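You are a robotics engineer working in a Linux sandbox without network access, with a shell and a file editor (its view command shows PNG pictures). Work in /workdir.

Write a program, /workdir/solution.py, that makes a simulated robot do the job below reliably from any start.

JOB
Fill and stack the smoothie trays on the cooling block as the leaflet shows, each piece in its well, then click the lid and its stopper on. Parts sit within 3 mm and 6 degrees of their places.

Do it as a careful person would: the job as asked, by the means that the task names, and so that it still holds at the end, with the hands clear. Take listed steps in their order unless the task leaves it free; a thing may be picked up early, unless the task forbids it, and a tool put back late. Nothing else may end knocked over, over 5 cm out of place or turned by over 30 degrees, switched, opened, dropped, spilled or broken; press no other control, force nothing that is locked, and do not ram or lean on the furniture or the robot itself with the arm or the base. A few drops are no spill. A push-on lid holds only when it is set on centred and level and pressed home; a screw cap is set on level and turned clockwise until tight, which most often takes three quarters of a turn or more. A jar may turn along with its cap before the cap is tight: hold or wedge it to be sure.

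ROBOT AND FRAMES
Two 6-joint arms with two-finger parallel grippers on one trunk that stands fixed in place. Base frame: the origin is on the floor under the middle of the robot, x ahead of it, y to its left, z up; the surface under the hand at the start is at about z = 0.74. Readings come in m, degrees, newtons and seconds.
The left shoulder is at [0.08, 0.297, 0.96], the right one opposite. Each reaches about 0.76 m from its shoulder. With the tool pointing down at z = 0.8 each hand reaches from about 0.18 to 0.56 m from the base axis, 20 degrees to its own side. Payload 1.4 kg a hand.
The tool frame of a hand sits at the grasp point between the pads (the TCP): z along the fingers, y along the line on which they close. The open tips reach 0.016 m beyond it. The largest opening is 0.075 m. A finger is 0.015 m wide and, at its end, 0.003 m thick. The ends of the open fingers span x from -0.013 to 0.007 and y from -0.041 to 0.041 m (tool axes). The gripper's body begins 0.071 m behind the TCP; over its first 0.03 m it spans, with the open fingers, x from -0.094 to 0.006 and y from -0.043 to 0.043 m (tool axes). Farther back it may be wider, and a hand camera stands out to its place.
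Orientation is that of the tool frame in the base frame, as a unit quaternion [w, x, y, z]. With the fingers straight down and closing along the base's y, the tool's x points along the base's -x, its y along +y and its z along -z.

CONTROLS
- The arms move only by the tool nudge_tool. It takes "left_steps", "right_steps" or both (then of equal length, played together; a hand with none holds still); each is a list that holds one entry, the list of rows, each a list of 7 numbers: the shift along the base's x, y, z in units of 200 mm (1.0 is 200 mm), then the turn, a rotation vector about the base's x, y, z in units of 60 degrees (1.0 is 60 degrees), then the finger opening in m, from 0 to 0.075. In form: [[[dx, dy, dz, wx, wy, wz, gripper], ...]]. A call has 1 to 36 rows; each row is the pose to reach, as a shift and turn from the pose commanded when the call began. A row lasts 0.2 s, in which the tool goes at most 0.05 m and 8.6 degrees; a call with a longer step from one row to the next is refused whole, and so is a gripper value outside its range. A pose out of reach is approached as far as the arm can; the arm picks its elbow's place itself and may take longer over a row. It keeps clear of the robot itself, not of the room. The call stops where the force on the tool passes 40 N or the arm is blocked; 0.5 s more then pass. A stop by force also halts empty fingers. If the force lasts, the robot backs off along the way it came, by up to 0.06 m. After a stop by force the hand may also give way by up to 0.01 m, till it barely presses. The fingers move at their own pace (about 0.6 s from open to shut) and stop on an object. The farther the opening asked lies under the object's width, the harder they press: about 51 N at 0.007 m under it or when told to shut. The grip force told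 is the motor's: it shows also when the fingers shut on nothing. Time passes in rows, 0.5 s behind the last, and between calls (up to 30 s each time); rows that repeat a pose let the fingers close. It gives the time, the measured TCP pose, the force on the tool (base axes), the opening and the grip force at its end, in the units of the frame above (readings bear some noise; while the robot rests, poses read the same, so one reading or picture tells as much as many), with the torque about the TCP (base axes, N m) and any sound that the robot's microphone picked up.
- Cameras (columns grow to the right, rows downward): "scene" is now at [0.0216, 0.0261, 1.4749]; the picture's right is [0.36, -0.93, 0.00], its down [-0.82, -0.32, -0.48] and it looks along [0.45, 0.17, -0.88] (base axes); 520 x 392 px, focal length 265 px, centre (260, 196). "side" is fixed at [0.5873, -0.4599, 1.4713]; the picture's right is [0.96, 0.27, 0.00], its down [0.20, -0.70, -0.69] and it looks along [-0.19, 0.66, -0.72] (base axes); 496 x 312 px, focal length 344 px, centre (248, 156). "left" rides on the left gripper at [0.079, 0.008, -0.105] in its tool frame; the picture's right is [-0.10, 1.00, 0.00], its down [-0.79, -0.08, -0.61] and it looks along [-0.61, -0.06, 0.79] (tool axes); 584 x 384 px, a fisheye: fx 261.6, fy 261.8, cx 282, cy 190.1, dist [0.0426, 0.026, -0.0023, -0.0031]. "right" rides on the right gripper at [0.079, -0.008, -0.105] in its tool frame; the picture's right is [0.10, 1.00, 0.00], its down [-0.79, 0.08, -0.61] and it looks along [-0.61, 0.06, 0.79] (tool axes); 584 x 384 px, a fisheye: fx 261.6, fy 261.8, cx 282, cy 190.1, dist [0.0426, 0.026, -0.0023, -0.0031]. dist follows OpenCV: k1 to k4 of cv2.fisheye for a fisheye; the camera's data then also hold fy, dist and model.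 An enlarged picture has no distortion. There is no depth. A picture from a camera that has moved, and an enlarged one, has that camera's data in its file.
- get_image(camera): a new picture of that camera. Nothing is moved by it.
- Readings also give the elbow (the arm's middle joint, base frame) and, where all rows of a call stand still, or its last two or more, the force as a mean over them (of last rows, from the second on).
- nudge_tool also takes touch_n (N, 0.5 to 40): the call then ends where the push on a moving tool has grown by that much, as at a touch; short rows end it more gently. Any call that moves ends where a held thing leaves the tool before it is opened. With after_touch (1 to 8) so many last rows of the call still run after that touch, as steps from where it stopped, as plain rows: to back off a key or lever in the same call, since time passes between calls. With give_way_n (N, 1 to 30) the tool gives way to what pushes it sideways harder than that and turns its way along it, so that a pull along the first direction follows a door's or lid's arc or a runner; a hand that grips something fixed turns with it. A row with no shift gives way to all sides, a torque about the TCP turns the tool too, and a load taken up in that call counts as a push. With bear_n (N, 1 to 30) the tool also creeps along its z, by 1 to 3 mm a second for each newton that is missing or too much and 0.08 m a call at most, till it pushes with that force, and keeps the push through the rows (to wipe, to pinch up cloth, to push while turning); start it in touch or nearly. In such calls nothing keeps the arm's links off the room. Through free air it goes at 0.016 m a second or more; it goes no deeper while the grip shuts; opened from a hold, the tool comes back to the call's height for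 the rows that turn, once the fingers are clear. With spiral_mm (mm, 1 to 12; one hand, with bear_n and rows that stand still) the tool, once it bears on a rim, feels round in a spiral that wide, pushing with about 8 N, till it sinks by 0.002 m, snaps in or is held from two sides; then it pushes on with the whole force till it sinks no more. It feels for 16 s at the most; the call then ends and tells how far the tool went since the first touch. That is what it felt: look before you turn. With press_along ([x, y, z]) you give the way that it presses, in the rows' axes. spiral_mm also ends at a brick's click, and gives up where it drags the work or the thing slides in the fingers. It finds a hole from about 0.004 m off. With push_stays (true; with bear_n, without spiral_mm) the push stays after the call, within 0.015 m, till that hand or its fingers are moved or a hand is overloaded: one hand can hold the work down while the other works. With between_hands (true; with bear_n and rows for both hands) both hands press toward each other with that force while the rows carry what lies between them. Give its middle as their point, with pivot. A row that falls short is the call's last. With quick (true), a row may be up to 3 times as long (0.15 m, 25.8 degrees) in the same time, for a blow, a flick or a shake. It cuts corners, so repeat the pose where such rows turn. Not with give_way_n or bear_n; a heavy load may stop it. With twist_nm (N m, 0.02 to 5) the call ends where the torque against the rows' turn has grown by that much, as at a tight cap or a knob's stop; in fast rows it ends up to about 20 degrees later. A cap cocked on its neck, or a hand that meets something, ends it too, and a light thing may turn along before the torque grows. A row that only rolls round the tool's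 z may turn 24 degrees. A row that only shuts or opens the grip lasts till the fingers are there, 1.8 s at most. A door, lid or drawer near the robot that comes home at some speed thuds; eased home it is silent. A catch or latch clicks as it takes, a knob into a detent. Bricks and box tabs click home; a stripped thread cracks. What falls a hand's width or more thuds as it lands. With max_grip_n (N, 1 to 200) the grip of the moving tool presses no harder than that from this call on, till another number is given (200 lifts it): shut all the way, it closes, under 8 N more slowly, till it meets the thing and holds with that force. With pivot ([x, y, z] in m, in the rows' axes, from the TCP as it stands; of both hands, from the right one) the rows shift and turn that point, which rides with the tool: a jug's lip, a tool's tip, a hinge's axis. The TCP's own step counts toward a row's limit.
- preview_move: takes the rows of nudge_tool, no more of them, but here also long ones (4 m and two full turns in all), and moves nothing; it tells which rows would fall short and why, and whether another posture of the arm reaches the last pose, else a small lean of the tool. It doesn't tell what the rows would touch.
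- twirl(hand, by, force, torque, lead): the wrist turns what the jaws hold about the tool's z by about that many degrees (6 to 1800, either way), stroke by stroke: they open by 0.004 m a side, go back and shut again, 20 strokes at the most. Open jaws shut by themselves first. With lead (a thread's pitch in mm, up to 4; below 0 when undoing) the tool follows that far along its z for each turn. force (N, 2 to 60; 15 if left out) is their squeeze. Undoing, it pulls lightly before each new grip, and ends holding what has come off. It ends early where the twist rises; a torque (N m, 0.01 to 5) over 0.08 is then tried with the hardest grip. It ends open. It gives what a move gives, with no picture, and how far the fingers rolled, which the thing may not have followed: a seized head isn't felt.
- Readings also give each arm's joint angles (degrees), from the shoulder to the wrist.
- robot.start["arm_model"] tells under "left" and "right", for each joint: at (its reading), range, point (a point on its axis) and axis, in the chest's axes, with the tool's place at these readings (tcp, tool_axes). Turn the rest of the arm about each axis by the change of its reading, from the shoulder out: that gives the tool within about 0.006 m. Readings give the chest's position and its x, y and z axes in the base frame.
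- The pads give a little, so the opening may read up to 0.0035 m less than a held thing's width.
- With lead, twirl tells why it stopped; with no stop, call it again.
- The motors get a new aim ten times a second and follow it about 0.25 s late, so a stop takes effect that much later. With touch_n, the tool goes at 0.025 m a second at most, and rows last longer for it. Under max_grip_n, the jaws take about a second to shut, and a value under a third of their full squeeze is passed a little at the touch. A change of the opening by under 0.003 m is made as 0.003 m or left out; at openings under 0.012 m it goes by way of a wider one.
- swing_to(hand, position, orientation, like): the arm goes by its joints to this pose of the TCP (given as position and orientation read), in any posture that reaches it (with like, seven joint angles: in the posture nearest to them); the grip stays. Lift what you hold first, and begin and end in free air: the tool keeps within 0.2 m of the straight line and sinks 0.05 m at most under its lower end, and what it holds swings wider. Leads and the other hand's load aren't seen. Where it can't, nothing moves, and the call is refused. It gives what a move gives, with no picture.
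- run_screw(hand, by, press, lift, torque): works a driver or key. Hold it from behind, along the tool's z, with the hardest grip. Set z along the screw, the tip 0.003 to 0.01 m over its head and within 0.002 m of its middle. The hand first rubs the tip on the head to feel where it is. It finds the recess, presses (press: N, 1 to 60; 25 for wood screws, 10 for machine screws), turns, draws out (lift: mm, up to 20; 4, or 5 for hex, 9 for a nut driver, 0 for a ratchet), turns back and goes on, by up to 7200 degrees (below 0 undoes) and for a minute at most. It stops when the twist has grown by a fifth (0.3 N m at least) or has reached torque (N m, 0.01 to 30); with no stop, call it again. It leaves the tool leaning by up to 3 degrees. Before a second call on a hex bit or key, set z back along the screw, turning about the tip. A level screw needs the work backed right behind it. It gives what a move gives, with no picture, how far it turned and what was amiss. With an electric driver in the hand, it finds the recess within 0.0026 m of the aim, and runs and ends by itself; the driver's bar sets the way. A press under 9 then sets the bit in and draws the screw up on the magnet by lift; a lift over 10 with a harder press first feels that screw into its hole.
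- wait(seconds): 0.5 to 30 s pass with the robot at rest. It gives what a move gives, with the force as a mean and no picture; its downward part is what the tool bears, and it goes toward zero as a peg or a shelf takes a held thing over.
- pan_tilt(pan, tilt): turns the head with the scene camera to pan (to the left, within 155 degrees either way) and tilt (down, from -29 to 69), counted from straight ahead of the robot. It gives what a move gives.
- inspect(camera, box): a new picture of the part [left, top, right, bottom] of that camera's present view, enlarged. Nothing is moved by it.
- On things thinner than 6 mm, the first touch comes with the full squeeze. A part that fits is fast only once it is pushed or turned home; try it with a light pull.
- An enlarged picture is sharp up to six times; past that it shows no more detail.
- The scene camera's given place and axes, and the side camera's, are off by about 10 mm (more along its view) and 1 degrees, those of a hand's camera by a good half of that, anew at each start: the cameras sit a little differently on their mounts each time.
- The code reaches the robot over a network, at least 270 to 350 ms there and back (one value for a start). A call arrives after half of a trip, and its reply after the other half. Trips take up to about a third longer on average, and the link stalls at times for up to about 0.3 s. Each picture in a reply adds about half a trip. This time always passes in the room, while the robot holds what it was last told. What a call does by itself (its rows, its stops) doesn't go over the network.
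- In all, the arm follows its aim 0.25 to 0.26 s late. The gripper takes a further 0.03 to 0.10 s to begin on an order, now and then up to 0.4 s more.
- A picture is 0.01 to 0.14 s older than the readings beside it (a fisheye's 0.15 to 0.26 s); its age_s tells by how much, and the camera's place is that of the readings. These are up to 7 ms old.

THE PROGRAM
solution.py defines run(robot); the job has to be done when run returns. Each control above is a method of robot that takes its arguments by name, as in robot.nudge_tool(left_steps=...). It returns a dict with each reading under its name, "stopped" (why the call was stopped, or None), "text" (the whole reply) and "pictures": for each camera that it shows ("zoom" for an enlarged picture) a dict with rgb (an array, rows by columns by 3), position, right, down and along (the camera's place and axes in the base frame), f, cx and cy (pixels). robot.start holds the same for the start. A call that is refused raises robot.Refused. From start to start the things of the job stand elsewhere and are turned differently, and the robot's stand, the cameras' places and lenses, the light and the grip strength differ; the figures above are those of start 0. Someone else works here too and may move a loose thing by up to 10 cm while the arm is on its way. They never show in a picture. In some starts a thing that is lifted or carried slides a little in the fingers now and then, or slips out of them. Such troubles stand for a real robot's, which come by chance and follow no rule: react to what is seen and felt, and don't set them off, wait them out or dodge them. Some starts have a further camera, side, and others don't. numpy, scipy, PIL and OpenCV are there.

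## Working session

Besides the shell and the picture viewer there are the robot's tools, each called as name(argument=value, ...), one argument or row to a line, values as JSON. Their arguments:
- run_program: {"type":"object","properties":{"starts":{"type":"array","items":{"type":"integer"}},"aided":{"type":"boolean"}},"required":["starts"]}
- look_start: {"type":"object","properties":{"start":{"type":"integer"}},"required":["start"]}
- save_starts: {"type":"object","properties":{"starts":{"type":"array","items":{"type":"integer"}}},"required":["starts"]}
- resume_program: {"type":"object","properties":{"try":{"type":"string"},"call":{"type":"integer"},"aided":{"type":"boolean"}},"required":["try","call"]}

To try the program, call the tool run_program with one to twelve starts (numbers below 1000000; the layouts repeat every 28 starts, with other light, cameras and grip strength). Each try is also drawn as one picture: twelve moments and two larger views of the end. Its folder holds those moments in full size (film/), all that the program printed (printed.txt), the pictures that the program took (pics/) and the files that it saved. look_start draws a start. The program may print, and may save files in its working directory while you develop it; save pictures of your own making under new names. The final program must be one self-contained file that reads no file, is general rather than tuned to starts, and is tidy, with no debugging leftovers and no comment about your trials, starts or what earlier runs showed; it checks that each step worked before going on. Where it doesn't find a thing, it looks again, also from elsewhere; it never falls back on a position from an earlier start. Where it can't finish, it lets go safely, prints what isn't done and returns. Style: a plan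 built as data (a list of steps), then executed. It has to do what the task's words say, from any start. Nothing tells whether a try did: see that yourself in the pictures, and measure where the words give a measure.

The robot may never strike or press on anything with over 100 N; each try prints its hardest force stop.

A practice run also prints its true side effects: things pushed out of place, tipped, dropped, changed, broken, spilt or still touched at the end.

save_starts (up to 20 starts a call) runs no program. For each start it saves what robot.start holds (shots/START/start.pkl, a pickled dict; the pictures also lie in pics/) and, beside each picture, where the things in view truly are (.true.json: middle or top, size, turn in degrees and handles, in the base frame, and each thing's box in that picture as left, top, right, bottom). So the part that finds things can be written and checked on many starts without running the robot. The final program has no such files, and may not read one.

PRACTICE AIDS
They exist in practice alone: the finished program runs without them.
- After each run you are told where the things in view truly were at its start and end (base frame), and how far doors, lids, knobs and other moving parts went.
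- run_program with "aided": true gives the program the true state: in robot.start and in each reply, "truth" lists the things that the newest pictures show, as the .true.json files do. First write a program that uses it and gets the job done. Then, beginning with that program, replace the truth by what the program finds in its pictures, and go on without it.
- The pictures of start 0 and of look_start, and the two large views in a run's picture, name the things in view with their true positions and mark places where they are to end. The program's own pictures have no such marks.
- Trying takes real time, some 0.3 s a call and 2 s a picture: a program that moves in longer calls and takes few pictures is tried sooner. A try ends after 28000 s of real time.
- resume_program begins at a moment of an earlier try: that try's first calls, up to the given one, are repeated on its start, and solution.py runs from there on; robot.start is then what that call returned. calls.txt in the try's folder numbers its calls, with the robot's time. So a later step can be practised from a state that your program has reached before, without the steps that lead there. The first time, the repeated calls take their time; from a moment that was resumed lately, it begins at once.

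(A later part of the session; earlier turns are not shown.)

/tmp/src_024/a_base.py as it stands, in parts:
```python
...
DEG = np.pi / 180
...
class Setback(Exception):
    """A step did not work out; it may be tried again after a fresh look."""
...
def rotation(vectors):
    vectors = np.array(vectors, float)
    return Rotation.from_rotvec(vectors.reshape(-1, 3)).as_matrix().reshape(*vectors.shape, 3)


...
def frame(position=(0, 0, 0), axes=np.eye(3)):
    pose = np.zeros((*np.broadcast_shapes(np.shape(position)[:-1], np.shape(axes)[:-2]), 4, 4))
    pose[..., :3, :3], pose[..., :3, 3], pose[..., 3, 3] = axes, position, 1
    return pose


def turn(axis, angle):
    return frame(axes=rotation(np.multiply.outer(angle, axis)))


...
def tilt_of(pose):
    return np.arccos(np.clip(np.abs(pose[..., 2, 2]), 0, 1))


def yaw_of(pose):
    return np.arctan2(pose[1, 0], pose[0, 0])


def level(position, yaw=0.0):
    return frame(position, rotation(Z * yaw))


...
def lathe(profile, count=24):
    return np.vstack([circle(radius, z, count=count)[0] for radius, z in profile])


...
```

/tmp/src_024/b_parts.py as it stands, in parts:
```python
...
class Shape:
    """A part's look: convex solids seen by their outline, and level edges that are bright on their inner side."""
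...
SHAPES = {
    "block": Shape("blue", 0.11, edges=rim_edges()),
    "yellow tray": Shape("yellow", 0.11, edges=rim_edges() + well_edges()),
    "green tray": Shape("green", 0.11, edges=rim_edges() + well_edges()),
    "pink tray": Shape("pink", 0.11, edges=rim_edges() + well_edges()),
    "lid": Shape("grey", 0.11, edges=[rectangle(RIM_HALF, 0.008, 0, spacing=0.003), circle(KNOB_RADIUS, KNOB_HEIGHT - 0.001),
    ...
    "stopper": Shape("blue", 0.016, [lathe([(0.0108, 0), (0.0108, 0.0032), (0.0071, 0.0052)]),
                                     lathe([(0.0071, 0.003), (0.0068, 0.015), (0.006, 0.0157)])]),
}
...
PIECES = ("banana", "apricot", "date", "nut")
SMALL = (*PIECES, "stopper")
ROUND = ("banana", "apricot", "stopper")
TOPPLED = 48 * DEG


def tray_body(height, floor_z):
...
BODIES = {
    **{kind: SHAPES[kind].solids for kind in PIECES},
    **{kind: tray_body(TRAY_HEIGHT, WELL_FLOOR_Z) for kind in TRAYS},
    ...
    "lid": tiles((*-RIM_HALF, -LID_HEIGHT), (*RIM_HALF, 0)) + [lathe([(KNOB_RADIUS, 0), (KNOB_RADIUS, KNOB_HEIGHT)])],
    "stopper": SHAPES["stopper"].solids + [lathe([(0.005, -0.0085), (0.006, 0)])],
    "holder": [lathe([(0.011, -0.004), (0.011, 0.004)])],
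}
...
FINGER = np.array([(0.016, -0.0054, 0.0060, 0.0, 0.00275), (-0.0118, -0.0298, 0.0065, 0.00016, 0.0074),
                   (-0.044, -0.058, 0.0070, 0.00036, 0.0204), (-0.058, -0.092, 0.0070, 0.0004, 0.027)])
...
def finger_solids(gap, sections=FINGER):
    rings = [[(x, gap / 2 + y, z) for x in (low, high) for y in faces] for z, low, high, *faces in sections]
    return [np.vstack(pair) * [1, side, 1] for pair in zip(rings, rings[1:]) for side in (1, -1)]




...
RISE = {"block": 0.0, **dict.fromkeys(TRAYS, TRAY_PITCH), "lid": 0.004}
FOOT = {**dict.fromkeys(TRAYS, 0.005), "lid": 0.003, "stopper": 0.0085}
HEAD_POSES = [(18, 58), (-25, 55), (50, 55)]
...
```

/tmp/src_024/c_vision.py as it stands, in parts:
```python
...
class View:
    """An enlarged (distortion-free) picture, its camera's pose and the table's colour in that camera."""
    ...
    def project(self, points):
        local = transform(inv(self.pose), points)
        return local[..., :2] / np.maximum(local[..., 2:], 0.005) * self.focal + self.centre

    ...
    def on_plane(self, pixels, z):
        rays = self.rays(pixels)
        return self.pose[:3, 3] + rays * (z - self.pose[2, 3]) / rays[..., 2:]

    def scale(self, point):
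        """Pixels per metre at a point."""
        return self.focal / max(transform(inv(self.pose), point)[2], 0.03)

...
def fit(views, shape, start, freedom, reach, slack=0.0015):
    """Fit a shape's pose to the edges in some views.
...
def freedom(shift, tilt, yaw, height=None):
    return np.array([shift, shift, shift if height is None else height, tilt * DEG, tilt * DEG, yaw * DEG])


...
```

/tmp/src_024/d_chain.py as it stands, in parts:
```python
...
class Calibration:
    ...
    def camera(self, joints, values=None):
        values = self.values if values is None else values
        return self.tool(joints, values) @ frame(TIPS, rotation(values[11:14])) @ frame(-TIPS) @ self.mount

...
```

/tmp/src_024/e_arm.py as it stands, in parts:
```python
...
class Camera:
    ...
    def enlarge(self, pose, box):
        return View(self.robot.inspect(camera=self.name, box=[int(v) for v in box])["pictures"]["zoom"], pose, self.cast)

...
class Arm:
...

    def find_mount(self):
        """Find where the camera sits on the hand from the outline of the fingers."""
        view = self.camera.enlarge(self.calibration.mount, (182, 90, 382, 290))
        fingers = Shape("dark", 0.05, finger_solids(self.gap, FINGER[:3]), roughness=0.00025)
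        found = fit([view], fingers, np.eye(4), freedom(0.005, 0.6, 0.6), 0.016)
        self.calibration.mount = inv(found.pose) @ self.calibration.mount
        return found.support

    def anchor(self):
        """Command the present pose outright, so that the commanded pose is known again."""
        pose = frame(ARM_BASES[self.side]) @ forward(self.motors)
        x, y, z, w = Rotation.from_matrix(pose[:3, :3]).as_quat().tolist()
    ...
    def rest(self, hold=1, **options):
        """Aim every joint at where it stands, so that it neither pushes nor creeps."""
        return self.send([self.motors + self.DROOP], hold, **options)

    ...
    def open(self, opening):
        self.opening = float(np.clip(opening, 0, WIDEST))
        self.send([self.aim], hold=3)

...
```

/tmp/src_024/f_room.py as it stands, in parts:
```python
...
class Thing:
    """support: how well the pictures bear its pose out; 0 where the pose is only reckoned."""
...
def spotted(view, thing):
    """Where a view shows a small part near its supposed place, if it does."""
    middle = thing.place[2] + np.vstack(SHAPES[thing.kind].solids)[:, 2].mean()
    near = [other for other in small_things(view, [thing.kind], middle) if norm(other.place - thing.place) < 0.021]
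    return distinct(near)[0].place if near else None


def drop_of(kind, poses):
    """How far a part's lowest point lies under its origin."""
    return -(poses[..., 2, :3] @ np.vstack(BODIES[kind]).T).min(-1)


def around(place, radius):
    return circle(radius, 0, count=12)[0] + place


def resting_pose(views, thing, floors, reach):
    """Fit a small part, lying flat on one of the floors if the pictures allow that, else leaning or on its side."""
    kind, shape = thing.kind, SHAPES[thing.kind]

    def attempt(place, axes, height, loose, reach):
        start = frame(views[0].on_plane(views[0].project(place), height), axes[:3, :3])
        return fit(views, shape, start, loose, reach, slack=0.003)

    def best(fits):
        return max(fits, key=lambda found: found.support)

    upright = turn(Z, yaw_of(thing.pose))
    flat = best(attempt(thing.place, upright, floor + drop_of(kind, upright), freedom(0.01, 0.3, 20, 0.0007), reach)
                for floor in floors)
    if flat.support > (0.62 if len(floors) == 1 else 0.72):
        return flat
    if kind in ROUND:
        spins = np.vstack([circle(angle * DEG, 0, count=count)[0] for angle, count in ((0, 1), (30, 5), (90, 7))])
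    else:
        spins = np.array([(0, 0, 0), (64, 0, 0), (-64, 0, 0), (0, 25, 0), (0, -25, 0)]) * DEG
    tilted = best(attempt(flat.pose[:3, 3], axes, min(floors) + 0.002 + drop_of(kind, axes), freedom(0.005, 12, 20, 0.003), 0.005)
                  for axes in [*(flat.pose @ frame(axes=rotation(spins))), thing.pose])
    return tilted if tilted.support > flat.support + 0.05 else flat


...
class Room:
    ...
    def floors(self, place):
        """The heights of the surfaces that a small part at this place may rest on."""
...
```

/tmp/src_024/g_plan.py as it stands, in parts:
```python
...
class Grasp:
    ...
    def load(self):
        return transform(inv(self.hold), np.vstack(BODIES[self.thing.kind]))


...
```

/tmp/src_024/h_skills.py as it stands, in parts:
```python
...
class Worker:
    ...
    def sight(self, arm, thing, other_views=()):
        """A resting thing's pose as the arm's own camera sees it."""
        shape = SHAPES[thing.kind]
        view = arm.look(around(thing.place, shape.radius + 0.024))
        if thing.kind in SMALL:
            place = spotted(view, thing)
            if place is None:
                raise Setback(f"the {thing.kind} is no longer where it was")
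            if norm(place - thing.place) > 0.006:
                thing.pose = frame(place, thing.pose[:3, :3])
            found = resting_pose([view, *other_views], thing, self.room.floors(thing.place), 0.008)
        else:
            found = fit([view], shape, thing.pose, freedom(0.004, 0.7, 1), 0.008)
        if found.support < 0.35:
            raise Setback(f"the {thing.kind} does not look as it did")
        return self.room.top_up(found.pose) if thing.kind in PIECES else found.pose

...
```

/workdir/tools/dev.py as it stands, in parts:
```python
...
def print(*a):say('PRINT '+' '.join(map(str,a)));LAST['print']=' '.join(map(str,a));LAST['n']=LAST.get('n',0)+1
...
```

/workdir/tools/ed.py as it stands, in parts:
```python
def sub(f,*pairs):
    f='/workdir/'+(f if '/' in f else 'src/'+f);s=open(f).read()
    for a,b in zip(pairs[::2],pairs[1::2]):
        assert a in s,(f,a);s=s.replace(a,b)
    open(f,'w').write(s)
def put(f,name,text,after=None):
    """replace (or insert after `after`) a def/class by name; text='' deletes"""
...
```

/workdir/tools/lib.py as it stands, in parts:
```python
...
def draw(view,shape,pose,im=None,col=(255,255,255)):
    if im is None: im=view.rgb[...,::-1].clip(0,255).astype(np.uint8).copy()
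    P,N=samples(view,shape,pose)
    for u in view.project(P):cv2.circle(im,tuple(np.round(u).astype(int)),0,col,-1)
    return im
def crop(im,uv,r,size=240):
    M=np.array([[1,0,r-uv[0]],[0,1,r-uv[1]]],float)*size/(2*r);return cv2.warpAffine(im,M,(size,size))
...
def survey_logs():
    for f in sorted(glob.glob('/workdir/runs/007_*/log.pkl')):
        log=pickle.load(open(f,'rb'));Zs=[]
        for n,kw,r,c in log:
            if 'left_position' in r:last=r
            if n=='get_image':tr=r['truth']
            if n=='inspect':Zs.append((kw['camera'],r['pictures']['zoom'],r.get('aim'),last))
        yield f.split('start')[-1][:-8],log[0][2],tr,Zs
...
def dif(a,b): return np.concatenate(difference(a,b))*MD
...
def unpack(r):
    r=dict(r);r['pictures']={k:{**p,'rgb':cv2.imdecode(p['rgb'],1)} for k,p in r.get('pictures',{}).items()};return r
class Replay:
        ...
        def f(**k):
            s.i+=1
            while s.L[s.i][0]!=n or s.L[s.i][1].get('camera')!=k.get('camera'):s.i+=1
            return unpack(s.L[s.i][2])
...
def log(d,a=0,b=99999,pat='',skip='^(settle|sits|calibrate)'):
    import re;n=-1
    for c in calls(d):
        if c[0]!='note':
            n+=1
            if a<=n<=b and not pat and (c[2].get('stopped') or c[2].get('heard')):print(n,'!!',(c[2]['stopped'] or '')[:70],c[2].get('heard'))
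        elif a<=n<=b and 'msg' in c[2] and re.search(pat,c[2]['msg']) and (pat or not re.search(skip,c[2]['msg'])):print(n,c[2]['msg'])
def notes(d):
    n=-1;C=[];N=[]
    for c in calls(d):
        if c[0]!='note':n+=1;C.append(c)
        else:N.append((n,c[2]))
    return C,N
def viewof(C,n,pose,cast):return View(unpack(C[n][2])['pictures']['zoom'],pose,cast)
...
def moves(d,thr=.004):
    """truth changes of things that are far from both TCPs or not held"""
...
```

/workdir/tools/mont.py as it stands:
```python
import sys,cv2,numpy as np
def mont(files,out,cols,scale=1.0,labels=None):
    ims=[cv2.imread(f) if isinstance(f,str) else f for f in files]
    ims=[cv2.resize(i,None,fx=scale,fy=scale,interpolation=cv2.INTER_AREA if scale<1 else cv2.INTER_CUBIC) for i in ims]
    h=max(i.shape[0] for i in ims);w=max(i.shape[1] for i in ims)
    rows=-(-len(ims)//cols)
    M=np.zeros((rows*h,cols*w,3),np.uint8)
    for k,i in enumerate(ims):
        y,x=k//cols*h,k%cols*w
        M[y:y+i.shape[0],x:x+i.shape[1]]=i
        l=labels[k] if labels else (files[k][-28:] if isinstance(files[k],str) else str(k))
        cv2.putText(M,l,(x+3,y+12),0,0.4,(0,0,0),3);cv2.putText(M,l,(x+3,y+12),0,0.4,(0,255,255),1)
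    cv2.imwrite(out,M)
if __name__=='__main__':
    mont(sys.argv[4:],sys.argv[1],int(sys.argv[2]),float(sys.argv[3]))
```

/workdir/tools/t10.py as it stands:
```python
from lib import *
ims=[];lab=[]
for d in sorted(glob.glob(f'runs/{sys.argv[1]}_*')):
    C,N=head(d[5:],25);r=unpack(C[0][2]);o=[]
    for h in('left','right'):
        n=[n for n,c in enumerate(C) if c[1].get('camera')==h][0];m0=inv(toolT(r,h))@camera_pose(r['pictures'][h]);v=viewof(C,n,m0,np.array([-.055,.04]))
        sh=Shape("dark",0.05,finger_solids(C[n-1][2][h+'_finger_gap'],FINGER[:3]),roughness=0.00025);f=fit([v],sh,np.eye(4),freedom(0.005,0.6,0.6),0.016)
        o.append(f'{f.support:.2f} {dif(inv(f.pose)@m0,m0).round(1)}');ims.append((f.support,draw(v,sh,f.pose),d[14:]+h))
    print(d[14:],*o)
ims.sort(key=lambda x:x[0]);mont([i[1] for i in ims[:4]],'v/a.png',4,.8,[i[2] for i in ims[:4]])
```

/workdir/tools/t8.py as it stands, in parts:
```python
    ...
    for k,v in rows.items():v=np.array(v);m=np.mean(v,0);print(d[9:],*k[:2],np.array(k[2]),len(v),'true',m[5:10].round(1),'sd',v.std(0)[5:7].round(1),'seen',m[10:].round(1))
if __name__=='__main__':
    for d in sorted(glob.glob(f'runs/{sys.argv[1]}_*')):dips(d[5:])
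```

```bash
cd /workdir && tools/r <<'E' | cut -c1-150
from lib import *
log('024_start21',975,1050,pat='===|PRINT|sits banana|lowered h 2|approach|check_hold')
print('\n'.join(m for m in moves('024_start21') if 950<int(m.split()[0])<1060))
print()
log('024_start26',752,759,pat='===|PRINT|choose|resting');log('024_start26',1030,1039,pat='===|PRINT|choose|resting')
print('\n'.join(moves('024_start26')[:8]))
E
```

```text
977 approach left banana at [257.8 -197.5 754.8] yaw 92 tilt 100.7 cost 12.6 w 0.031 lean 29 direct False
984 check_hold banana sup 0.89 d [-1.4 0.0 0.1 -0.6 -0.2 0.5]
988 lowered h 2.0 miss 1.3 off [-0.7 0.8 0.9 -0.2 -0.5 -0.9]
996 sits banana True sup 0.74 d [-0.4 -0.4 -0.0 -0.1 0.1 1.3]
996 === banana in the green tray (round 2)
999 approach left banana at [364.6 -0.9 762.4] yaw 83 tilt 14.9 cost 1.9 w 0.031 lean 14 direct True
1009 check_hold banana sup 0.38 d [0.7 -0.1 0.3 0.9 -2.1 -0.4]
1012 check_hold banana sup 0.39 d [-0.6 -0.2 0.0 4.0 -4.8 -2.1]
1016 check_hold banana sup 0.41 d [-0.2 0.0 0.3 1.7 -0.8 0.0]
1018 lowered h 2.5 miss 0.8 off [-0.5 -0.3 1.6 -0.6 -0.9 0.1]
1026 sits banana True sup 0.73 d [-0.4 -0.4 -0.0 -0.1 0.1 1.0]
1027 sits banana False sup 0.36 d [1.3 0.1 0.0 -0.0 0.1 -2.4]
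1027 === banana in the green tray (round 2)
1030 approach left banana at [427.7 129.0 813.5] yaw 108 tilt 0.0 cost 2.1 w 0.031 lean 8 direct True
1039 PRINT banana in the green tray (round 2): the fingers did not close on the banana
1046 sits banana True sup 0.72 d [-0.6 -0.4 -0.0 -0.1 0.1 0.4]
1047 sits banana False sup 0.46 d [1.9 3.1 0.0 -0.0 0.0 -0.4]
1047 === banana in the green tray (round 2)
986 t=2005 banana round [0.371, 0.002, 0.804]->[0.372, -0.003, 0.778] tilt 100
1038 t=2116 banana round [0.43, 0.133, 0.818]->[0.434, 0.133, 0.818] tilt 77

756 === banana in the green tray (round 2)
756 choose left banana at [345.2 -7.6 760.0] yaw 166 tilt 0.0 cost 3.5 w 0.031 lean 8 direct True
759 PRINT banana in the green tray (round 2): the banana is no longer where it was
1036 === banana in the pink tray (middle)
1036 choose left banana at [356.4 -17.1 760.0] yaw 102 tilt 0.0 cost 0.6 w 0.031 lean 8 direct True
1039 resting banana sup 0.33 [349.5 -15.1 767.5] yaw 98 tilt 87.3 floors [0.750]
1039 PRINT banana in the pink tray (middle): the banana does not look as it did
298 t=585 large date [0.413, 0.134, 0.784]->[0.413, 0.134, 0.78] tilt 0
315 t=624 banana round [0.334, 0.031, 0.781]->[0.444, 0.185, 0.824] tilt 2
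384 t=760 banana round [0.507, 0.184, 0.789]->[0.505, 0.185, 0.784] tilt 9
573 t=1152 brazil nut [0.361, -0.005, 0.763]->[0.361, -0.005, 0.759] tilt 116
625 t=1286 brazil nut [0.351, -0.007, 0.76]->[0.347, -0.009, 0.758] tilt 0
626 t=1288 brazil nut [0.347, -0.009, 0.758]->[0.344, -0.005, 0.758] tilt 0
706 t=1458 banana round [0.385, 0.184, 0.817]->[0.385, 0.184, 0.813] tilt 0
749 t=1567 banana round [0.348, -0.005, 0.767]->[0.34, -0.007, 0.76] tilt 0
```

```bash
cd /workdir && tools/r <<'E' | cut -c1-150
from lib import *
for d,a,b in(('024_start21',900,1031),('024_start26',690,1120),('024_start10',0,1100)):
    C,N=notes(d)
    for n,k in N:
        m=k.get('msg','')
        if a<=n<=b and k.get('who')=='resting' and k['kind']=='banana':
            T=[t for t in C[n][2]['truth'] if 'banana' in t['name'] and norm(np.subtract(t['centre'],k['pose'][:3,3]))<.02]
            if not T or 15<T[0]['tilt']<165:print(d[9:],n,m,T and (T[0]['centre'],T[0]['tilt']));last=n
        if m.startswith('carried') and k['state']['held'][1]=='banana' and not k['state']['held'][6] and a<=n<=b:print('   ',n,m)
ims=[];lab=[]
for d,ns in(('024_start21',(999,1030)),('024_start26',(1039,))):
  C,N=notes(d)
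  for n,k in N:
    if n in ns and k.get('who')=='resting':
        for p,c,m in k['views']:
            v=viewof(C,m,p,c);ims.append(crop(draw(v,SHAPES['banana'],k['pose']),v.project(k['pose'][:3,3]),int(.03*v.scale(k['pose'][:3,3]))));lab.append(str(m))
C,N=notes('024_start26');ims.append(cv2.resize(unpack(C[759][2])['pictures']['zoom']['rgb'][...,::-1],(240,240)));lab.append('759')
mont(ims,'v/a.png',7,1,lab)
E
```

```text
21 975 resting banana sup 0.94 [258.6 -199.0 756.9] yaw 86 tilt 101.0 floors [0.740 0.750] ([0.26, -0.198, 0.755], 101)
21 977 resting banana sup 0.86 [257.8 -197.5 754.8] yaw 92 tilt 79.3 floors [0.740 0.750] ([0.26, -0.198, 0.755], 101)
    985 carried to [366.0 -4.0 766.1] yaw 90 tilt 100.7 lean 30
21 999 resting banana sup 0.40 [364.6 -0.9 762.4] yaw 83 tilt 14.9 floors [0.750] ([0.369, -0.004, 0.765], 101)
21 1030 resting banana sup 0.39 [427.7 129.0 813.5] yaw 108 tilt 0.0 floors [0.804] ([0.434, 0.13, 0.818], 101)
26 715 resting banana sup 0.93 [213.1 -80.2 757.9] yaw 86 tilt 79.3 floors [0.740 0.750] ([0.211, -0.08, 0.755], 101)
26 717 resting banana sup 0.93 [212.6 -79.4 757.1] yaw 86 tilt 100.9 floors [0.740 0.750] ([0.211, -0.08, 0.755], 101)
    724 carried to [351.0 -4.0 766.0] yaw 109 tilt 100.9 lean 16
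26 736 resting banana sup 0.62 [353.4 -0.1 765.2] yaw 108 tilt 83.0 floors [0.750] ([0.35, -0.002, 0.765], 101)
26 738 resting banana sup 0.57 [351.0 -1.3 765.8] yaw 109 tilt 101.9 floors [0.750] ([0.35, -0.002, 0.765], 101)
    744 carried to [351.0 -4.0 765.2] yaw -61 tilt 30.0 lean 38
26 1014 resting banana sup 0.89 [216.3 -195.8 757.8] yaw 87 tilt 100.8 floors [0.740 0.750] ([0.213, -0.196, 0.755], 101)
26 1016 resting banana sup 0.89 [216.1 -195.3 757.2] yaw 92 tilt 79.2 floors [0.740 0.750] ([0.213, -0.196, 0.755], 101)
    1027 carried to [351.0 -16.0 766.1] yaw 103 tilt 100.8 lean 21
26 1039 resting banana sup 0.33 [349.5 -15.1 767.5] yaw 98 tilt 87.3 floors [0.750] ([0.35, -0.017, 0.765], 101)
26 1048 resting banana sup 0.41 [354.1 -14.4 767.8] yaw 104 tilt 80.0 floors [0.750] ([0.35, -0.017, 0.765], 101)
26 1050 resting banana sup 0.54 [350.5 -15.9 765.2] yaw 104 tilt 102.1 floors [0.750] ([0.35, -0.017, 0.765], 101)
    1059 carried to [351.0 -16.0 765.2] yaw -59 tilt 30.0 lean 22
10 721 resting banana sup 0.89 [217.0 -191.5 755.8] yaw 87 tilt 79.2 floors [0.740 0.750] ([0.211, -0.183, 0.755], 101)
10 723 resting banana sup 0.89 [216.8 -190.7 755.4] yaw 88 tilt 100.8 floors [0.740 0.750] ([0.211, -0.183, 0.755], 101)
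    729 carried to [345.0 -16.0 766.1] yaw 121 tilt 100.8 lean 19
10 741 resting banana sup 0.57 [343.4 -15.8 765.2] yaw 119 tilt 78.0 floors [0.750] ([0.337, -0.006, 0.765], 101)
10 743 resting banana sup 0.54 [343.4 -14.6 764.8] yaw 119 tilt 101.9 floors [0.750] ([0.337, -0.006, 0.765], 101)
    749 carried to [345.0 -16.0 765.3] yaw -60 tilt 30.0 lean 27
```

View /workdir/v/a.png

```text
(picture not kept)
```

```bash
cd /workdir && grep -n "^def \|^class \|    def " src/c_vision.py | tr '\n' ';' | cut -c1-1500; echo; awk '/^def outline|^def edge_c|^def silhouette/,/^def freedom/' src/c_vision.py | head -120
```

```text
7:def chroma(rgb):;12:def colour_distance(tone, colour):;20:def closeness(distance, tolerance=1.3):;24:class View:;27:    def __init__(self, picture, pose, cast):;35:    def project(self, points):;39:    def rays(self, pixels):;43:    def on_plane(self, pixels, z):;47:    def scale(self, point):;51:    def shows(self, pixels):;57:    def sample(self, pixels):;60:    def likeness(self, rgb, colour):;63:    def unlikeness(self, rgb, colour):;69:    def mask(self, colour, blur=0.8):;72:    def cover(self, solids, pose=np.eye(4)):;81:def outline_samples(view, solids, pose, spacing):;107:def edge_samples(view, edges, pose):;119:def samples(view, shape, pose):;129:def edge_candidates(view, shape, pixels, normals, reach, flank, keep=5):;135:    def colour_at(step):;157:def edge_terms(view, shape, pose, reach):;175:def best_change(terms, stiffness, gone, guesses):;193:def fit(views, shape, start, freedom, reach, slack=0.0015):;224:def freedom(shift, tilt, yaw, height=None):;228:def blobs(mask, opening=3):;237:def match_box(view, pixels, top_z, depth):;243:    def overlap(guess):;255:def from_above(view, centre, half, z, cell):;262:def lid_guesses(view, centre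, half, z, cell=0.0025, count=4):;283:def commonest_tone(tones, tone):;290:def cast_like(view, overview):;301:def camera_pose(picture):;

def outline_samples(view, solids, pose, spacing):
    """Points along the joint outline of convex solids, with their outward normals in the picture."""
    hulls = []
    for solid in solids:
        corners = transform(pose, solid)
        pixels = view.project(corners)
        order = cv2.convexHull(pixels.astype(np.float32), returnPoints=False)[:, 0]
        sides = np.roll(pixels[order], -1, 0) - pixels[order]
        hulls.append((corners[order], pixels[order], unit(sides[:, ::-1] * [1, -1]), norm(sides, axis=1)))
    points, normals = [], []
    for hull in hulls:
        corners, _, outward, lengths = hull
        ends = np.cumsum(lengths)
        marks = np.arange(0, ends[-1], max(spacing * view.scale(pose[:3, 3]), 1.5))
        side = np.searchsorted(ends, marks, "right")
        share = ((ends[side] - marks) / lengths[side])[:, None]
        spots = corners[side] * share + np.roll(corners, -1, 0)[side] * (1 - share)
        free = np.ones(len(spots), bool)
        for other in hulls:
            if other is not hull:
                free &= ((view.project(spots)[:, None] - other[1]) * other[2]).sum(-1).max(1) > 1
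        points.append(spots[free])
        normals.append(outward[side][free])
    return np.vstack(points), np.vstack(normals)


def edge_samples(view, edges, pose):
    """Points along level edges that no wall hides, with their outward normals in the picture."""
    local, outward = (np.vstack(part) for part in zip(*edges))
    eye = inv(pose)[:3] @ view.pose[:, 3]
    at_rim = local + (eye - local) * (local[:, 2:] / (local[:, 2:] - eye[2]))
    seen = (local[:, 2] >= 0) | (np.abs(at_rim[:, :2]) < RIM_HALF - 2 * WALL).all(1)
    local, outward = local[seen], outward[seen]
    pixels = view.project(transform(pose, local))
    along = unit(view.project(transform(pose, local + 1e-4 * np.cross(outward, Z))) - pixels)
    return transform(pose, local), along[:, ::-1] * [1, -1]


def samples(view, shape, pose):
    if not shape.solids:
        return edge_samples(view, shape.edges, pose)
    found = [outline_samples(view, shape.solids, pose, 0.0012)]
    facing = unit(view.pose[:3, 3] - pose[:3, 3]) @ pose[:3, 2]
    if shape.edges and abs(facing) > 0.35:
        found.append(edge_samples(view, shape.edges, pose @ turn(X, np.pi * (facing < 0))))
    return [np.vstack(part) for part in zip(*found)]


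def edge_candidates(view, shape, pixels, normals, reach, flank, keep=5):
    """For each sample the likeliest offsets of the shape's edge along its normal, and their weights."""
    steps = np.linspace(-reach, reach, int(np.clip(4 * reach, 17, 101)))
    spots = pixels[:, None] + normals[:, None] * steps[:, None]
    along = normals[:, None, ::-1] * [1, -1]

    def colour_at(step):
        return sum(view.sample(spots + step * normals[:, None] + side * flank * along) for side in (-0.8, 0, 0.8)) / 3

    before, behind = colour_at(-0.8), colour_at(0.8)
    slope = norm(before - behind, axis=-1)
    rise, fall = slope - np.roll(slope, 1, 1), slope - np.roll(slope, -1, 1)
    peaks = (rise >= 0) & (fall > 0)
    peaks[:, [0, -1]] = False
    inner, outer = colour_at(-flank)[peaks], colour_at(flank)[peaks]
    inner_off, outer_off = view.unlikeness(inner, shape.colour), view.unlikeness(outer, shape.colour)
    contrast = 1 - 0.92 * closeness(outer_off)
    brighter = (before - behind).sum(-1)[peaks] > 0
    if shape.edges or shape.colour == "dark":
        contrast = np.maximum(contrast, brighter == bool(shape.edges))
    weights = np.zeros(slope.shape)
    weights[peaks] = (np.tanh((slope[peaks] / (0.05 * inner.mean(-1) + 2)) ** 2)
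                      * closeness(inner_off, np.hypot(1.3, 0.4 * outer_off)) * contrast)
    offsets = steps + peaks * (steps[1] - steps[0]) * 0.5 * (rise - fall) / (np.abs(rise + fall) + 1e-6)
    best = np.argsort(-weights, axis=1)[:, :keep]
    return np.take_along_axis(offsets, best, 1), np.take_along_axis(weights, best, 1)


def edge_terms(view, shape, pose, reach):
    """What one view offers to a fit: how each edge sample moves with the pose, and its candidates."""
    points, normals = samples(view, shape, pose)
    pixels = view.project(points)
    shown = view.shows(pixels)
    if shown.sum() < 8:
        return None
    points, normals, pixels = points[shown], normals[shown], pixels[shown]
    scale = view.scale(pose[:3, 3])
    by_shift = np.stack([((view.project(points + 1e-5 * axis) - pixels) * normals).sum(1) for axis in (X, Y, Z)], 1) * 1e5
    jacobian = np.hstack([by_shift, np.cross(points - pose[:3, 3], by_shift)])
    noise = max(0.5, scale * shape.roughness)
    reach = max(reach * scale, 4 * noise)
    flank = 3.5 if shape.solids else np.clip(0.0008 * scale, 1.5, 3.5)
    offsets, weights = edge_candidates(view, shape, pixels, normals, reach, flank)
    return jacobian, normals, offsets, weights, reach, noise


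def best_change(terms, stiffness, gone, guesses):
    """From several guesses, climb to the change of pose that brings most samples onto a candidate edge."""
    changes = guesses
    for width in np.geomspace(0.35, 0.08, 8):
        system, pull, support = np.diag(stiffness)[None], -stiffness * gone, 0
        for jacobian, offsets, weights, reach, noise in terms:
            sigma = max(width * reach, noise)
            near = weights * np.exp(-0.5 * np.minimum(((offsets - (changes @ jacobian.T)[..., None]) / sigma) ** 2, 60))
            total = near.sum(-1) + 1e-9
            trust = total / (total + 0.3) / (2 * sigma) ** 2
            system = system + jacobian.T @ (jacobian * trust[..., None])
            pull = pull + (trust * (near * offsets).sum(-1) / total) @ jacobian
            support = support + near.max(-1).mean(-1) / len(terms)
        changes = np.linalg.solve(system, pull[..., None])[..., 0]
    best = np.argmax(support - 0.005 * (gone + changes) ** 2 @ stiffness)
    return changes[best], float(support[best]), system[best]


def fit(views, shape, start, freedom, reach, slack=0.0015):
    """Fit a shape's pose to the edges in some views.

    freedom: how far the pose may lie from start (three shifts, three spins); reach: how far edges are sought;
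    slack: how far the views after the first may be displaced. support is the share of edges that were found.
    """
    pose, count = start, 4 + 2 * len(views)
    freedom = np.r_[freedom, [slack] * (count - 6)]
```

```bash
cd /workdir && sed -n 199,222p src/c_vision.py && cat > tools/t11.py <<'E'
from lib import *
import pickle,time,os
def collect(runs):
    S=[]
    for d in [d[5:] for r in runs for d in sorted(glob.glob(f'runs/{r}_*'))]:
        if d in('024_start5','024_start7'):continue
        C,N=notes(d)
        for n,k in N:
            if k.get('who')=='resting' and 'views' in k:
                T=[t for t in C[n][2].get('truth') or [] if k['kind'] in t['name'] and norm(np.subtract(t['centre'],k['pose'][:3,3]))<.02]
                S.append(dict(d=d,n=n,kind=k['kind'],start=k['start'],floors=k['floors'],truth=T and T[0],views=[(C[m][2]['pictures']['zoom'],p,c) for p,c,m in k['views']],pose=k['pose'],sup=k['sup']))
    return S
def views(s):return [View({**z,'rgb':cv2.imdecode(z['rgb'],1)},p,c) for z,p,c in s['views']]
def err(s,P):
    t=s['truth'];return np.round([norm((P[:3,3]-t['centre'])[:2])*1e3,(P[2,3]-t['centre'][2])*1e3,tilt_of(P)/DEG-min(t['tilt'],180-t['tilt'])],0)
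if __name__=='__main__':
    S=collect(sys.argv[1:]);pickle.dump(S,open('/tmp/rest.pkl','wb'))
    for kind in SMALL:
        A=[s for s in S if s['kind']==kind];print(kind,len(A),np.percentile([s['sup'] for s in A],[0,10,50,90]).round(2) if A else '')
    for s in S:
        if s['truth'] and (abs(err(s,s['pose'])[2])>6):print(s['d'],s['n'],s['kind'],s['truth']['tilt'],round(s['sup'],2),err(s,s['pose']))
E
tools/r tools/t11.py 024 016
```

```text
    pose, count = start, 4 + 2 * len(views)
    freedom = np.r_[freedom, [slack] * (count - 6)]
    lever = np.r_[1, 1, 1, [shape.radius] * 3, [1] * (count - 6)]
    step, support, system = np.zeros(count), 0.0, None
    scatter = np.random.default_rng(0).normal(size=(24, count)) * (np.arange(24) > 0)[:, None]
    for reach in [reach * 0.4 ** k for k in range(6) if k < 2 or reach * 0.4 ** k > 0.0007] + [0]:
        terms = []
        for index, view in enumerate(views):
            centre, shift = view.centre, np.zeros((2, count))
            if index:
                shift[:, 4 + 2 * index:6 + 2 * index] = view.scale(pose[:3, 3]) * np.eye(2)
            view.centre = centre + shift @ step
            term = edge_terms(view, shape, pose, reach)
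            view.centre = centre
            if term:
                terms.append((np.pad(term[0], ((0, 0), (0, count - 6))) + term[1] @ shift, *term[2:]))
        if not terms:
            return Fit(pose, 0.0, np.diag(freedom[:6] ** 2))
        guesses = scatter[:24 if reach > 0.0025 else 1] * np.minimum(freedom, 0.4 * reach / lever)
        gone = np.r_[np.concatenate(difference(pose, start)), step[6:]]
        change, support, system = best_change(terms, freedom ** -2, gone, guesses)
        pose, step = moved(pose, change[:3], change[3:6]), step + change
    return Fit(pose, support, inv(system)[:6, :6])

banana 88 [0.33 0.56 0.65 0.83]
apricot 31 [0.57 0.62 0.68 0.74]
date 71 [0.63 0.67 0.73 0.8 ]
nut 37 [0.43 0.54 0.64 0.74]
stopper 3 [0.79 0.8  0.86 0.91]
024_start10 1135 apricot 0 0.64 [14.  1. 12.]
024_start2 1164 apricot 27 0.7 [  3.   3. -18.]
024_start21 332 date 0 0.75 [ 4.  1. 19.]
024_start21 336 date 0 0.74 [ 5.  1. 21.]
024_start21 346 date 64 0.74 [ 5. -0. 10.]
024_start21 348 date 64 0.77 [ 6.  2. 12.]
024_start21 999 banana 101 0.4 [  5.  -3. -64.]
024_start21 1030 banana 101 0.39 [  6.  -4. -79.]
024_start23 679 date 87 0.8 [  9.  -1. -27.]
024_start23 693 date 87 0.8 [  8.  -1. -26.]
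024_start23 706 date 87 0.78 [  8.   1. -34.]
024_start23 708 date 87 0.75 [  9.  -1. -12.]
024_start23 734 date 64 0.81 [ 7.  0. -7.]
024_start23 870 apricot 23 0.74 [  7.   1. -15.]
024_start26 582 nut 116 0.59 [ 5. -1.  8.]
024_start26 584 nut 116 0.52 [3. 1. 9.]
024_start26 1039 banana 101 0.33 [2. 3. 8.]
024_start26 1131 apricot 27 0.73 [1. 2. 7.]
024_start26 1183 apricot 0 0.57 [ 3.  4. 14.]
024_start26 1215 apricot 7 0.63 [ 5. -1. -7.]
016_start12 316 nut 64 0.79 [  3.   1. -10.]
```

```bash
cd /workdir && tools/r <<'E'
from ed import *
sub('src/b_parts.py','''                                     lathe([(0.0071, 0.003), (0.0068, 0.015), (0.006, 0.0157)])]),''','''                                     lathe([(0.0071, 0.003), (0.0068, 0.015), (0.006, 0.0157)]),
                                     lathe([(0.0045, -0.0052), (0.0058, -0.004), (0.0058, 0.001)])]),''',
'''    "stopper": SHAPES["stopper"].solids + [lathe([(0.005, -0.0085), (0.006, 0)])],
''','',
'**{kind: SHAPES[kind].solids for kind in PIECES},','**{kind: SHAPES[kind].solids for kind in SMALL},',
'"stopper": 0.0085}','"stopper": 0.0052}',
'TOPPLED = 48 * DEG\n','''TOPPLED = 48 * DEG
TOPPLED_REST = {"banana": [79], "apricot": [75], "date": [64], "nut": [64], "stopper": [40, 109]}
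''')
put('src/f_room.py','resting_pose','''def resting_pose(views, thing, floors):
    """Fit a small part, lying flat on one of the floors if the pictures allow that, else toppled or leaning."""
    kind, shape = thing.kind, SHAPES[thing.kind]

    def best(places, turns, floors, loose, reach):
        starts = [frame(views[0].on_plane(views[0].project(place), floor + drop_of(kind, axes)), axes[:3, :3])
                  for place, axes, floor in product(places, turns, floors)]
        return max((fit(views, shape, start, loose, reach, slack=0.003) for start in starts), key=lambda found: found.support)

    upright = turn(Z, yaw_of(thing.pose))
    flat = best([thing.place], [upright], floors, freedom(0.01, 0.3, 20, 0.002 if kind == "stopper" else 0.0007), 0.008)
    if flat.support > (0.62 if len(floors) == 1 else 0.72):
        return flat
    places = [thing.place, flat.pose[:3, 3]]
    sides = [upright @ turn(Z, yaw * DEG) @ turn(X, tilt * DEG)
             for yaw, tilt in product(range(0, 360, 24 if kind in ROUND else 180), TOPPLED_REST[kind])]
    toppled = best(places, sides, [np.mean(floors)], freedom(0.005, 3, 15, 0.001 + np.std(floors)), 0.006)
    slopes = upright @ frame(axes=rotation([0 * X, *around(0, 25 * DEG)[::3]]))
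    leaning = best(places[1:], [*slopes, thing.pose, toppled.pose], [min(floors) + 0.002], freedom(0.005, 12, 20, 0.003), 0.005)
    return max((flat, 0.07), (toppled, 0.04), (leaning, 0), key=lambda entry: entry[0].support + entry[1])[0]
''')
sub('src/h_skills.py','''            if norm(place - thing.place) > 0.006:
                thing.pose = frame(place, thing.pose[:3, :3])
            found = resting_pose([view, *other_views], thing, self.room.floors(thing.place), 0.008)''','''            thing.pose = frame(place, thing.pose[:3, :3])
            found = resting_pose([view, *other_views], thing, self.room.floors(place))''')
put('src/e_arm.py','find_mount','''    def find_mount(self):
        """Find where the camera sits on the hand from the outline of the fingers."""
        view = self.camera.enlarge(self.calibration.mount, (182, 90, 382, 290))
        fingers = Shape("dark", 0.05, finger_solids(self.gap, FINGER[:3]), roughness=0.00025)
        shifts = np.array(list(product((-0.006, 0.006), (-0.012, -0.004, 0.004, 0.012), (-0.008, 0.008)))) @ view.pose[:3, :3].T
        found = max((fit([view], fingers, frame(shift), freedom(0.01, 0.6, 0.6), 0.008) for shift in shifts),
                    key=lambda found: found.support)
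        if found.support < 0.45:
            raise Setback(f"the {self.side} camera does not show its fingers clearly")
        self.calibration.mount = inv(found.pose) @ self.calibration.mount
''')
E
sed -i 's/f=fit(\[v\],sh,np.eye(4),freedom(0.005,0.6,0.6),0.016)/shifts=np.array(list(product((-0.006, 0.006), (-0.012, -0.004, 0.004, 0.012), (-0.008, 0.008))))@v.pose[:3,:3].T;F=[fit([v],sh,frame(s),freedom(0.01,0.6,0.6),0.008) for s in shifts];f=max(F,key=lambda f:f.support);o.append(sum(g.support>f.support-.03 for g in F))/' tools/t10.py
tools/r tools/build.py; tools/r tools/t10.py 024
cat > tools/t12.py <<'E'
from t11 import *
S=pickle.load(open('/tmp/rest.pkl','rb'));t0=time.time()
for s in S:
    if not(s['sup']<.62 or len(s['floors'])>1 or tilt_of(s['pose'])>3*DEG or s['kind']=='stopper'):continue
    V=views(s);th=Thing(s['kind'],level(s['start'][:3,3],yaw_of(s['start'])));p=spotted(V[0],th)
    if p is None:print('none',s['d'],s['n']);continue
    th.pose[:3,3]=p;f=resting_pose(V,th,s['floors'])
    if s['truth'] and (abs(err(s,s['pose'])[2])>6 or abs(err(s,f.pose)[2])>6 or f.support<.5):print(s['d'],s['n'],s['kind'],s['truth']['tilt'],round(s['sup'],2),err(s,s['pose']),'->',round(f.support,2),err(s,f.pose),np.round(s['floors'],3))
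    elif s['kind']=='stopper':print('stopper',s['sup'],f.support,dif(f.pose,s['pose']).round(1))
print(time.time()-t0)
E
tools/r tools/t12.py
```

```text
1 1 0.64 [ 0.2  1.2 -0.6 -0.3  0.2  0.2] 5 0.69 [ 1.3  5.4  4.9  0.2  0.5 -0.2]
10 5 0.60 [-5.2  0.4  5.3 -0.5  0.3  0.4] 5 0.66 [-3.5  2.8 -0.2 -0.3  0.1  0.3]
11 6 0.62 [-4.8 -1.1  2.   0.1  0.1 -0.3] 4 0.63 [-2.2  2.5 -7.3 -0.3  0.6  0.3]
13 5 0.64 [-4.2 -4.6  3.7  0.3  0.7 -0.2] 3 0.67 [ 0.4 -3.2  5.8  1.5  0.8 -1.1]
18 5 0.65 [ 4.3 -5.1 -9.2 -0.3  0.4 -0.1] 6 0.67 [-3.3  0.4  3.8  0.3  0.4 -0. ]
2 5 0.68 [ 5.4 -3.1  0.7  0.3  0.4 -0.1] 2 0.62 [-8.5  0.8 12.   0.5  0.4 -0.5]
21 8 0.67 [ 1.7 -0.1  5.2 -0.2  0.2 -0.2] 6 0.69 [ 0.5 -5.9 -0.7 -0.2  0.3  0.4]
23 4 0.62 [-5.9  3.9  6.2  0.1  0.9 -0.3] 4 0.64 [-2.4 -3.6  0.9  1.1  0.4 -0.8]
24 5 0.59 [-2.5 -4.   1.   0.2  0.3 -0.5] 4 0.64 [-14.2  -3.5  11.6   0.1   0.3   0.1]
26 3 0.64 [ 6.8 -3.  -9.5 -0.3 -0.2  0.2] 5 0.66 [ 1.5 -3.  -2.3  0.   0.1  0.1]
5 5 0.60 [-1.  -5.2 -3.4  0.4  0.2 -0.5] 7 0.72 [ 2.1 -1.   0.1 -0.   0.5 -0. ]
7 5 0.62 [-2.6 -8.9 -5.9 -0.3  0.1 -0. ] 4 0.65 [ 5.7 -6.3  0.6  0.6  0.3 -0.7]
024_start10 1135 apricot 0 0.64 [14.  1. 12.] -> 0.65 [14.  1. 12.] [0.83]
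stopper 0.7853736587732886 0.7938069424874371 [ 0.5 -0.7 -0.6 -0.  -0.  -6.5]
024_start2 1164 apricot 27 0.7 [  3.   3. -18.] -> 0.69 [ 3.  2. -7.] [0.74 0.75]
024_start21 332 date 0 0.75 [ 4.  1. 19.] -> 0.77 [ 4.  2. 20.] [0.75 0.76]
024_start21 336 date 0 0.74 [ 5.  1. 21.] -> 0.75 [ 5.  1. 22.] [0.75 0.76]
024_start21 346 date 64 0.74 [ 5. -0. 10.] -> 0.78 [ 6.  1. 15.] [0.74]
024_start21 348 date 64 0.77 [ 6.  2. 12.] -> 0.74 [ 6.  0. -0.] [0.74]
024_start21 999 banana 101 0.4 [  5.  -3. -64.] -> 0.56 [ 5.  1. -0.] [0.75]
024_start21 1030 banana 101 0.39 [  6.  -4. -79.] -> 0.39 [  6.  -4. -79.] [0.8]
024_start21 1137 banana 0 0.51 [13.  2.  0.] -> 0.6 [12.  6. 80.] [0.8]
024_start23 679 date 87 0.8 [  9.  -1. -27.] -> 0.79 [  9.  -1. -25.] [0.74 0.75]
024_start23 693 date 87 0.8 [  8.  -1. -26.] -> 0.8 [  8.  -0. -25.] [0.74 0.75]
024_start23 706 date 87 0.78 [  8.   1. -34.] -> 0.79 [  9.   0. -51.] [0.74 0.75]
024_start23 708 date 87 0.75 [  9.  -1. -12.] -> 0.73 [  9.  -2. -20.] [0.74 0.75]
024_start23 734 date 64 0.81 [ 7.  0. -7.] -> 0.77 [ 7.  0. -3.] [0.75]
024_start23 870 apricot 23 0.74 [  7.   1. -15.] -> 0.74 [  7.   2. -16.] [0.74 0.75]
024_start26 582 nut 116 0.59 [ 5. -1.  8.] -> 0.58 [ 5. -0.  2.] [0.75]
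024_start26 584 nut 116 0.52 [3. 1. 9.] -> 0.49 [2. 0. 2.] [0.75]
024_start26 1039 banana 101 0.33 [2. 3. 8.] -> 0.67 [3. 1. 0.] [0.75]
024_start26 1048 banana 101 0.41 [5. 3. 1.] -> 0.5 [4. 1. 0.] [0.75]
024_start26 1131 apricot 27 0.73 [1. 2. 7.] -> 0.72 [1. 2. 8.] [0.74 0.75]
024_start26 1183 apricot 0 0.57 [ 3.  4. 14.] -> 0.5 [2. 0. 0.] [0.83]
016_start0 345 nut 0 0.43 [5. 0. 0.] -> 0.43 [5. 0. 0.] [0.75]
016_start12 316 nut 64 0.79 [  3.   1. -10.] -> 0.79 [  3.   1. -10.] [0.74 0.75]
stopper 0.8603611647281082 0.8625106726384608 [ 0.7  0.1 -0.5 -0.  -0.   0.3]
stopper 0.9165121798263665 0.9379314192089292 [-0.2  0.2  0.3  0.   0.  -0.2]
75.07057762145996
```

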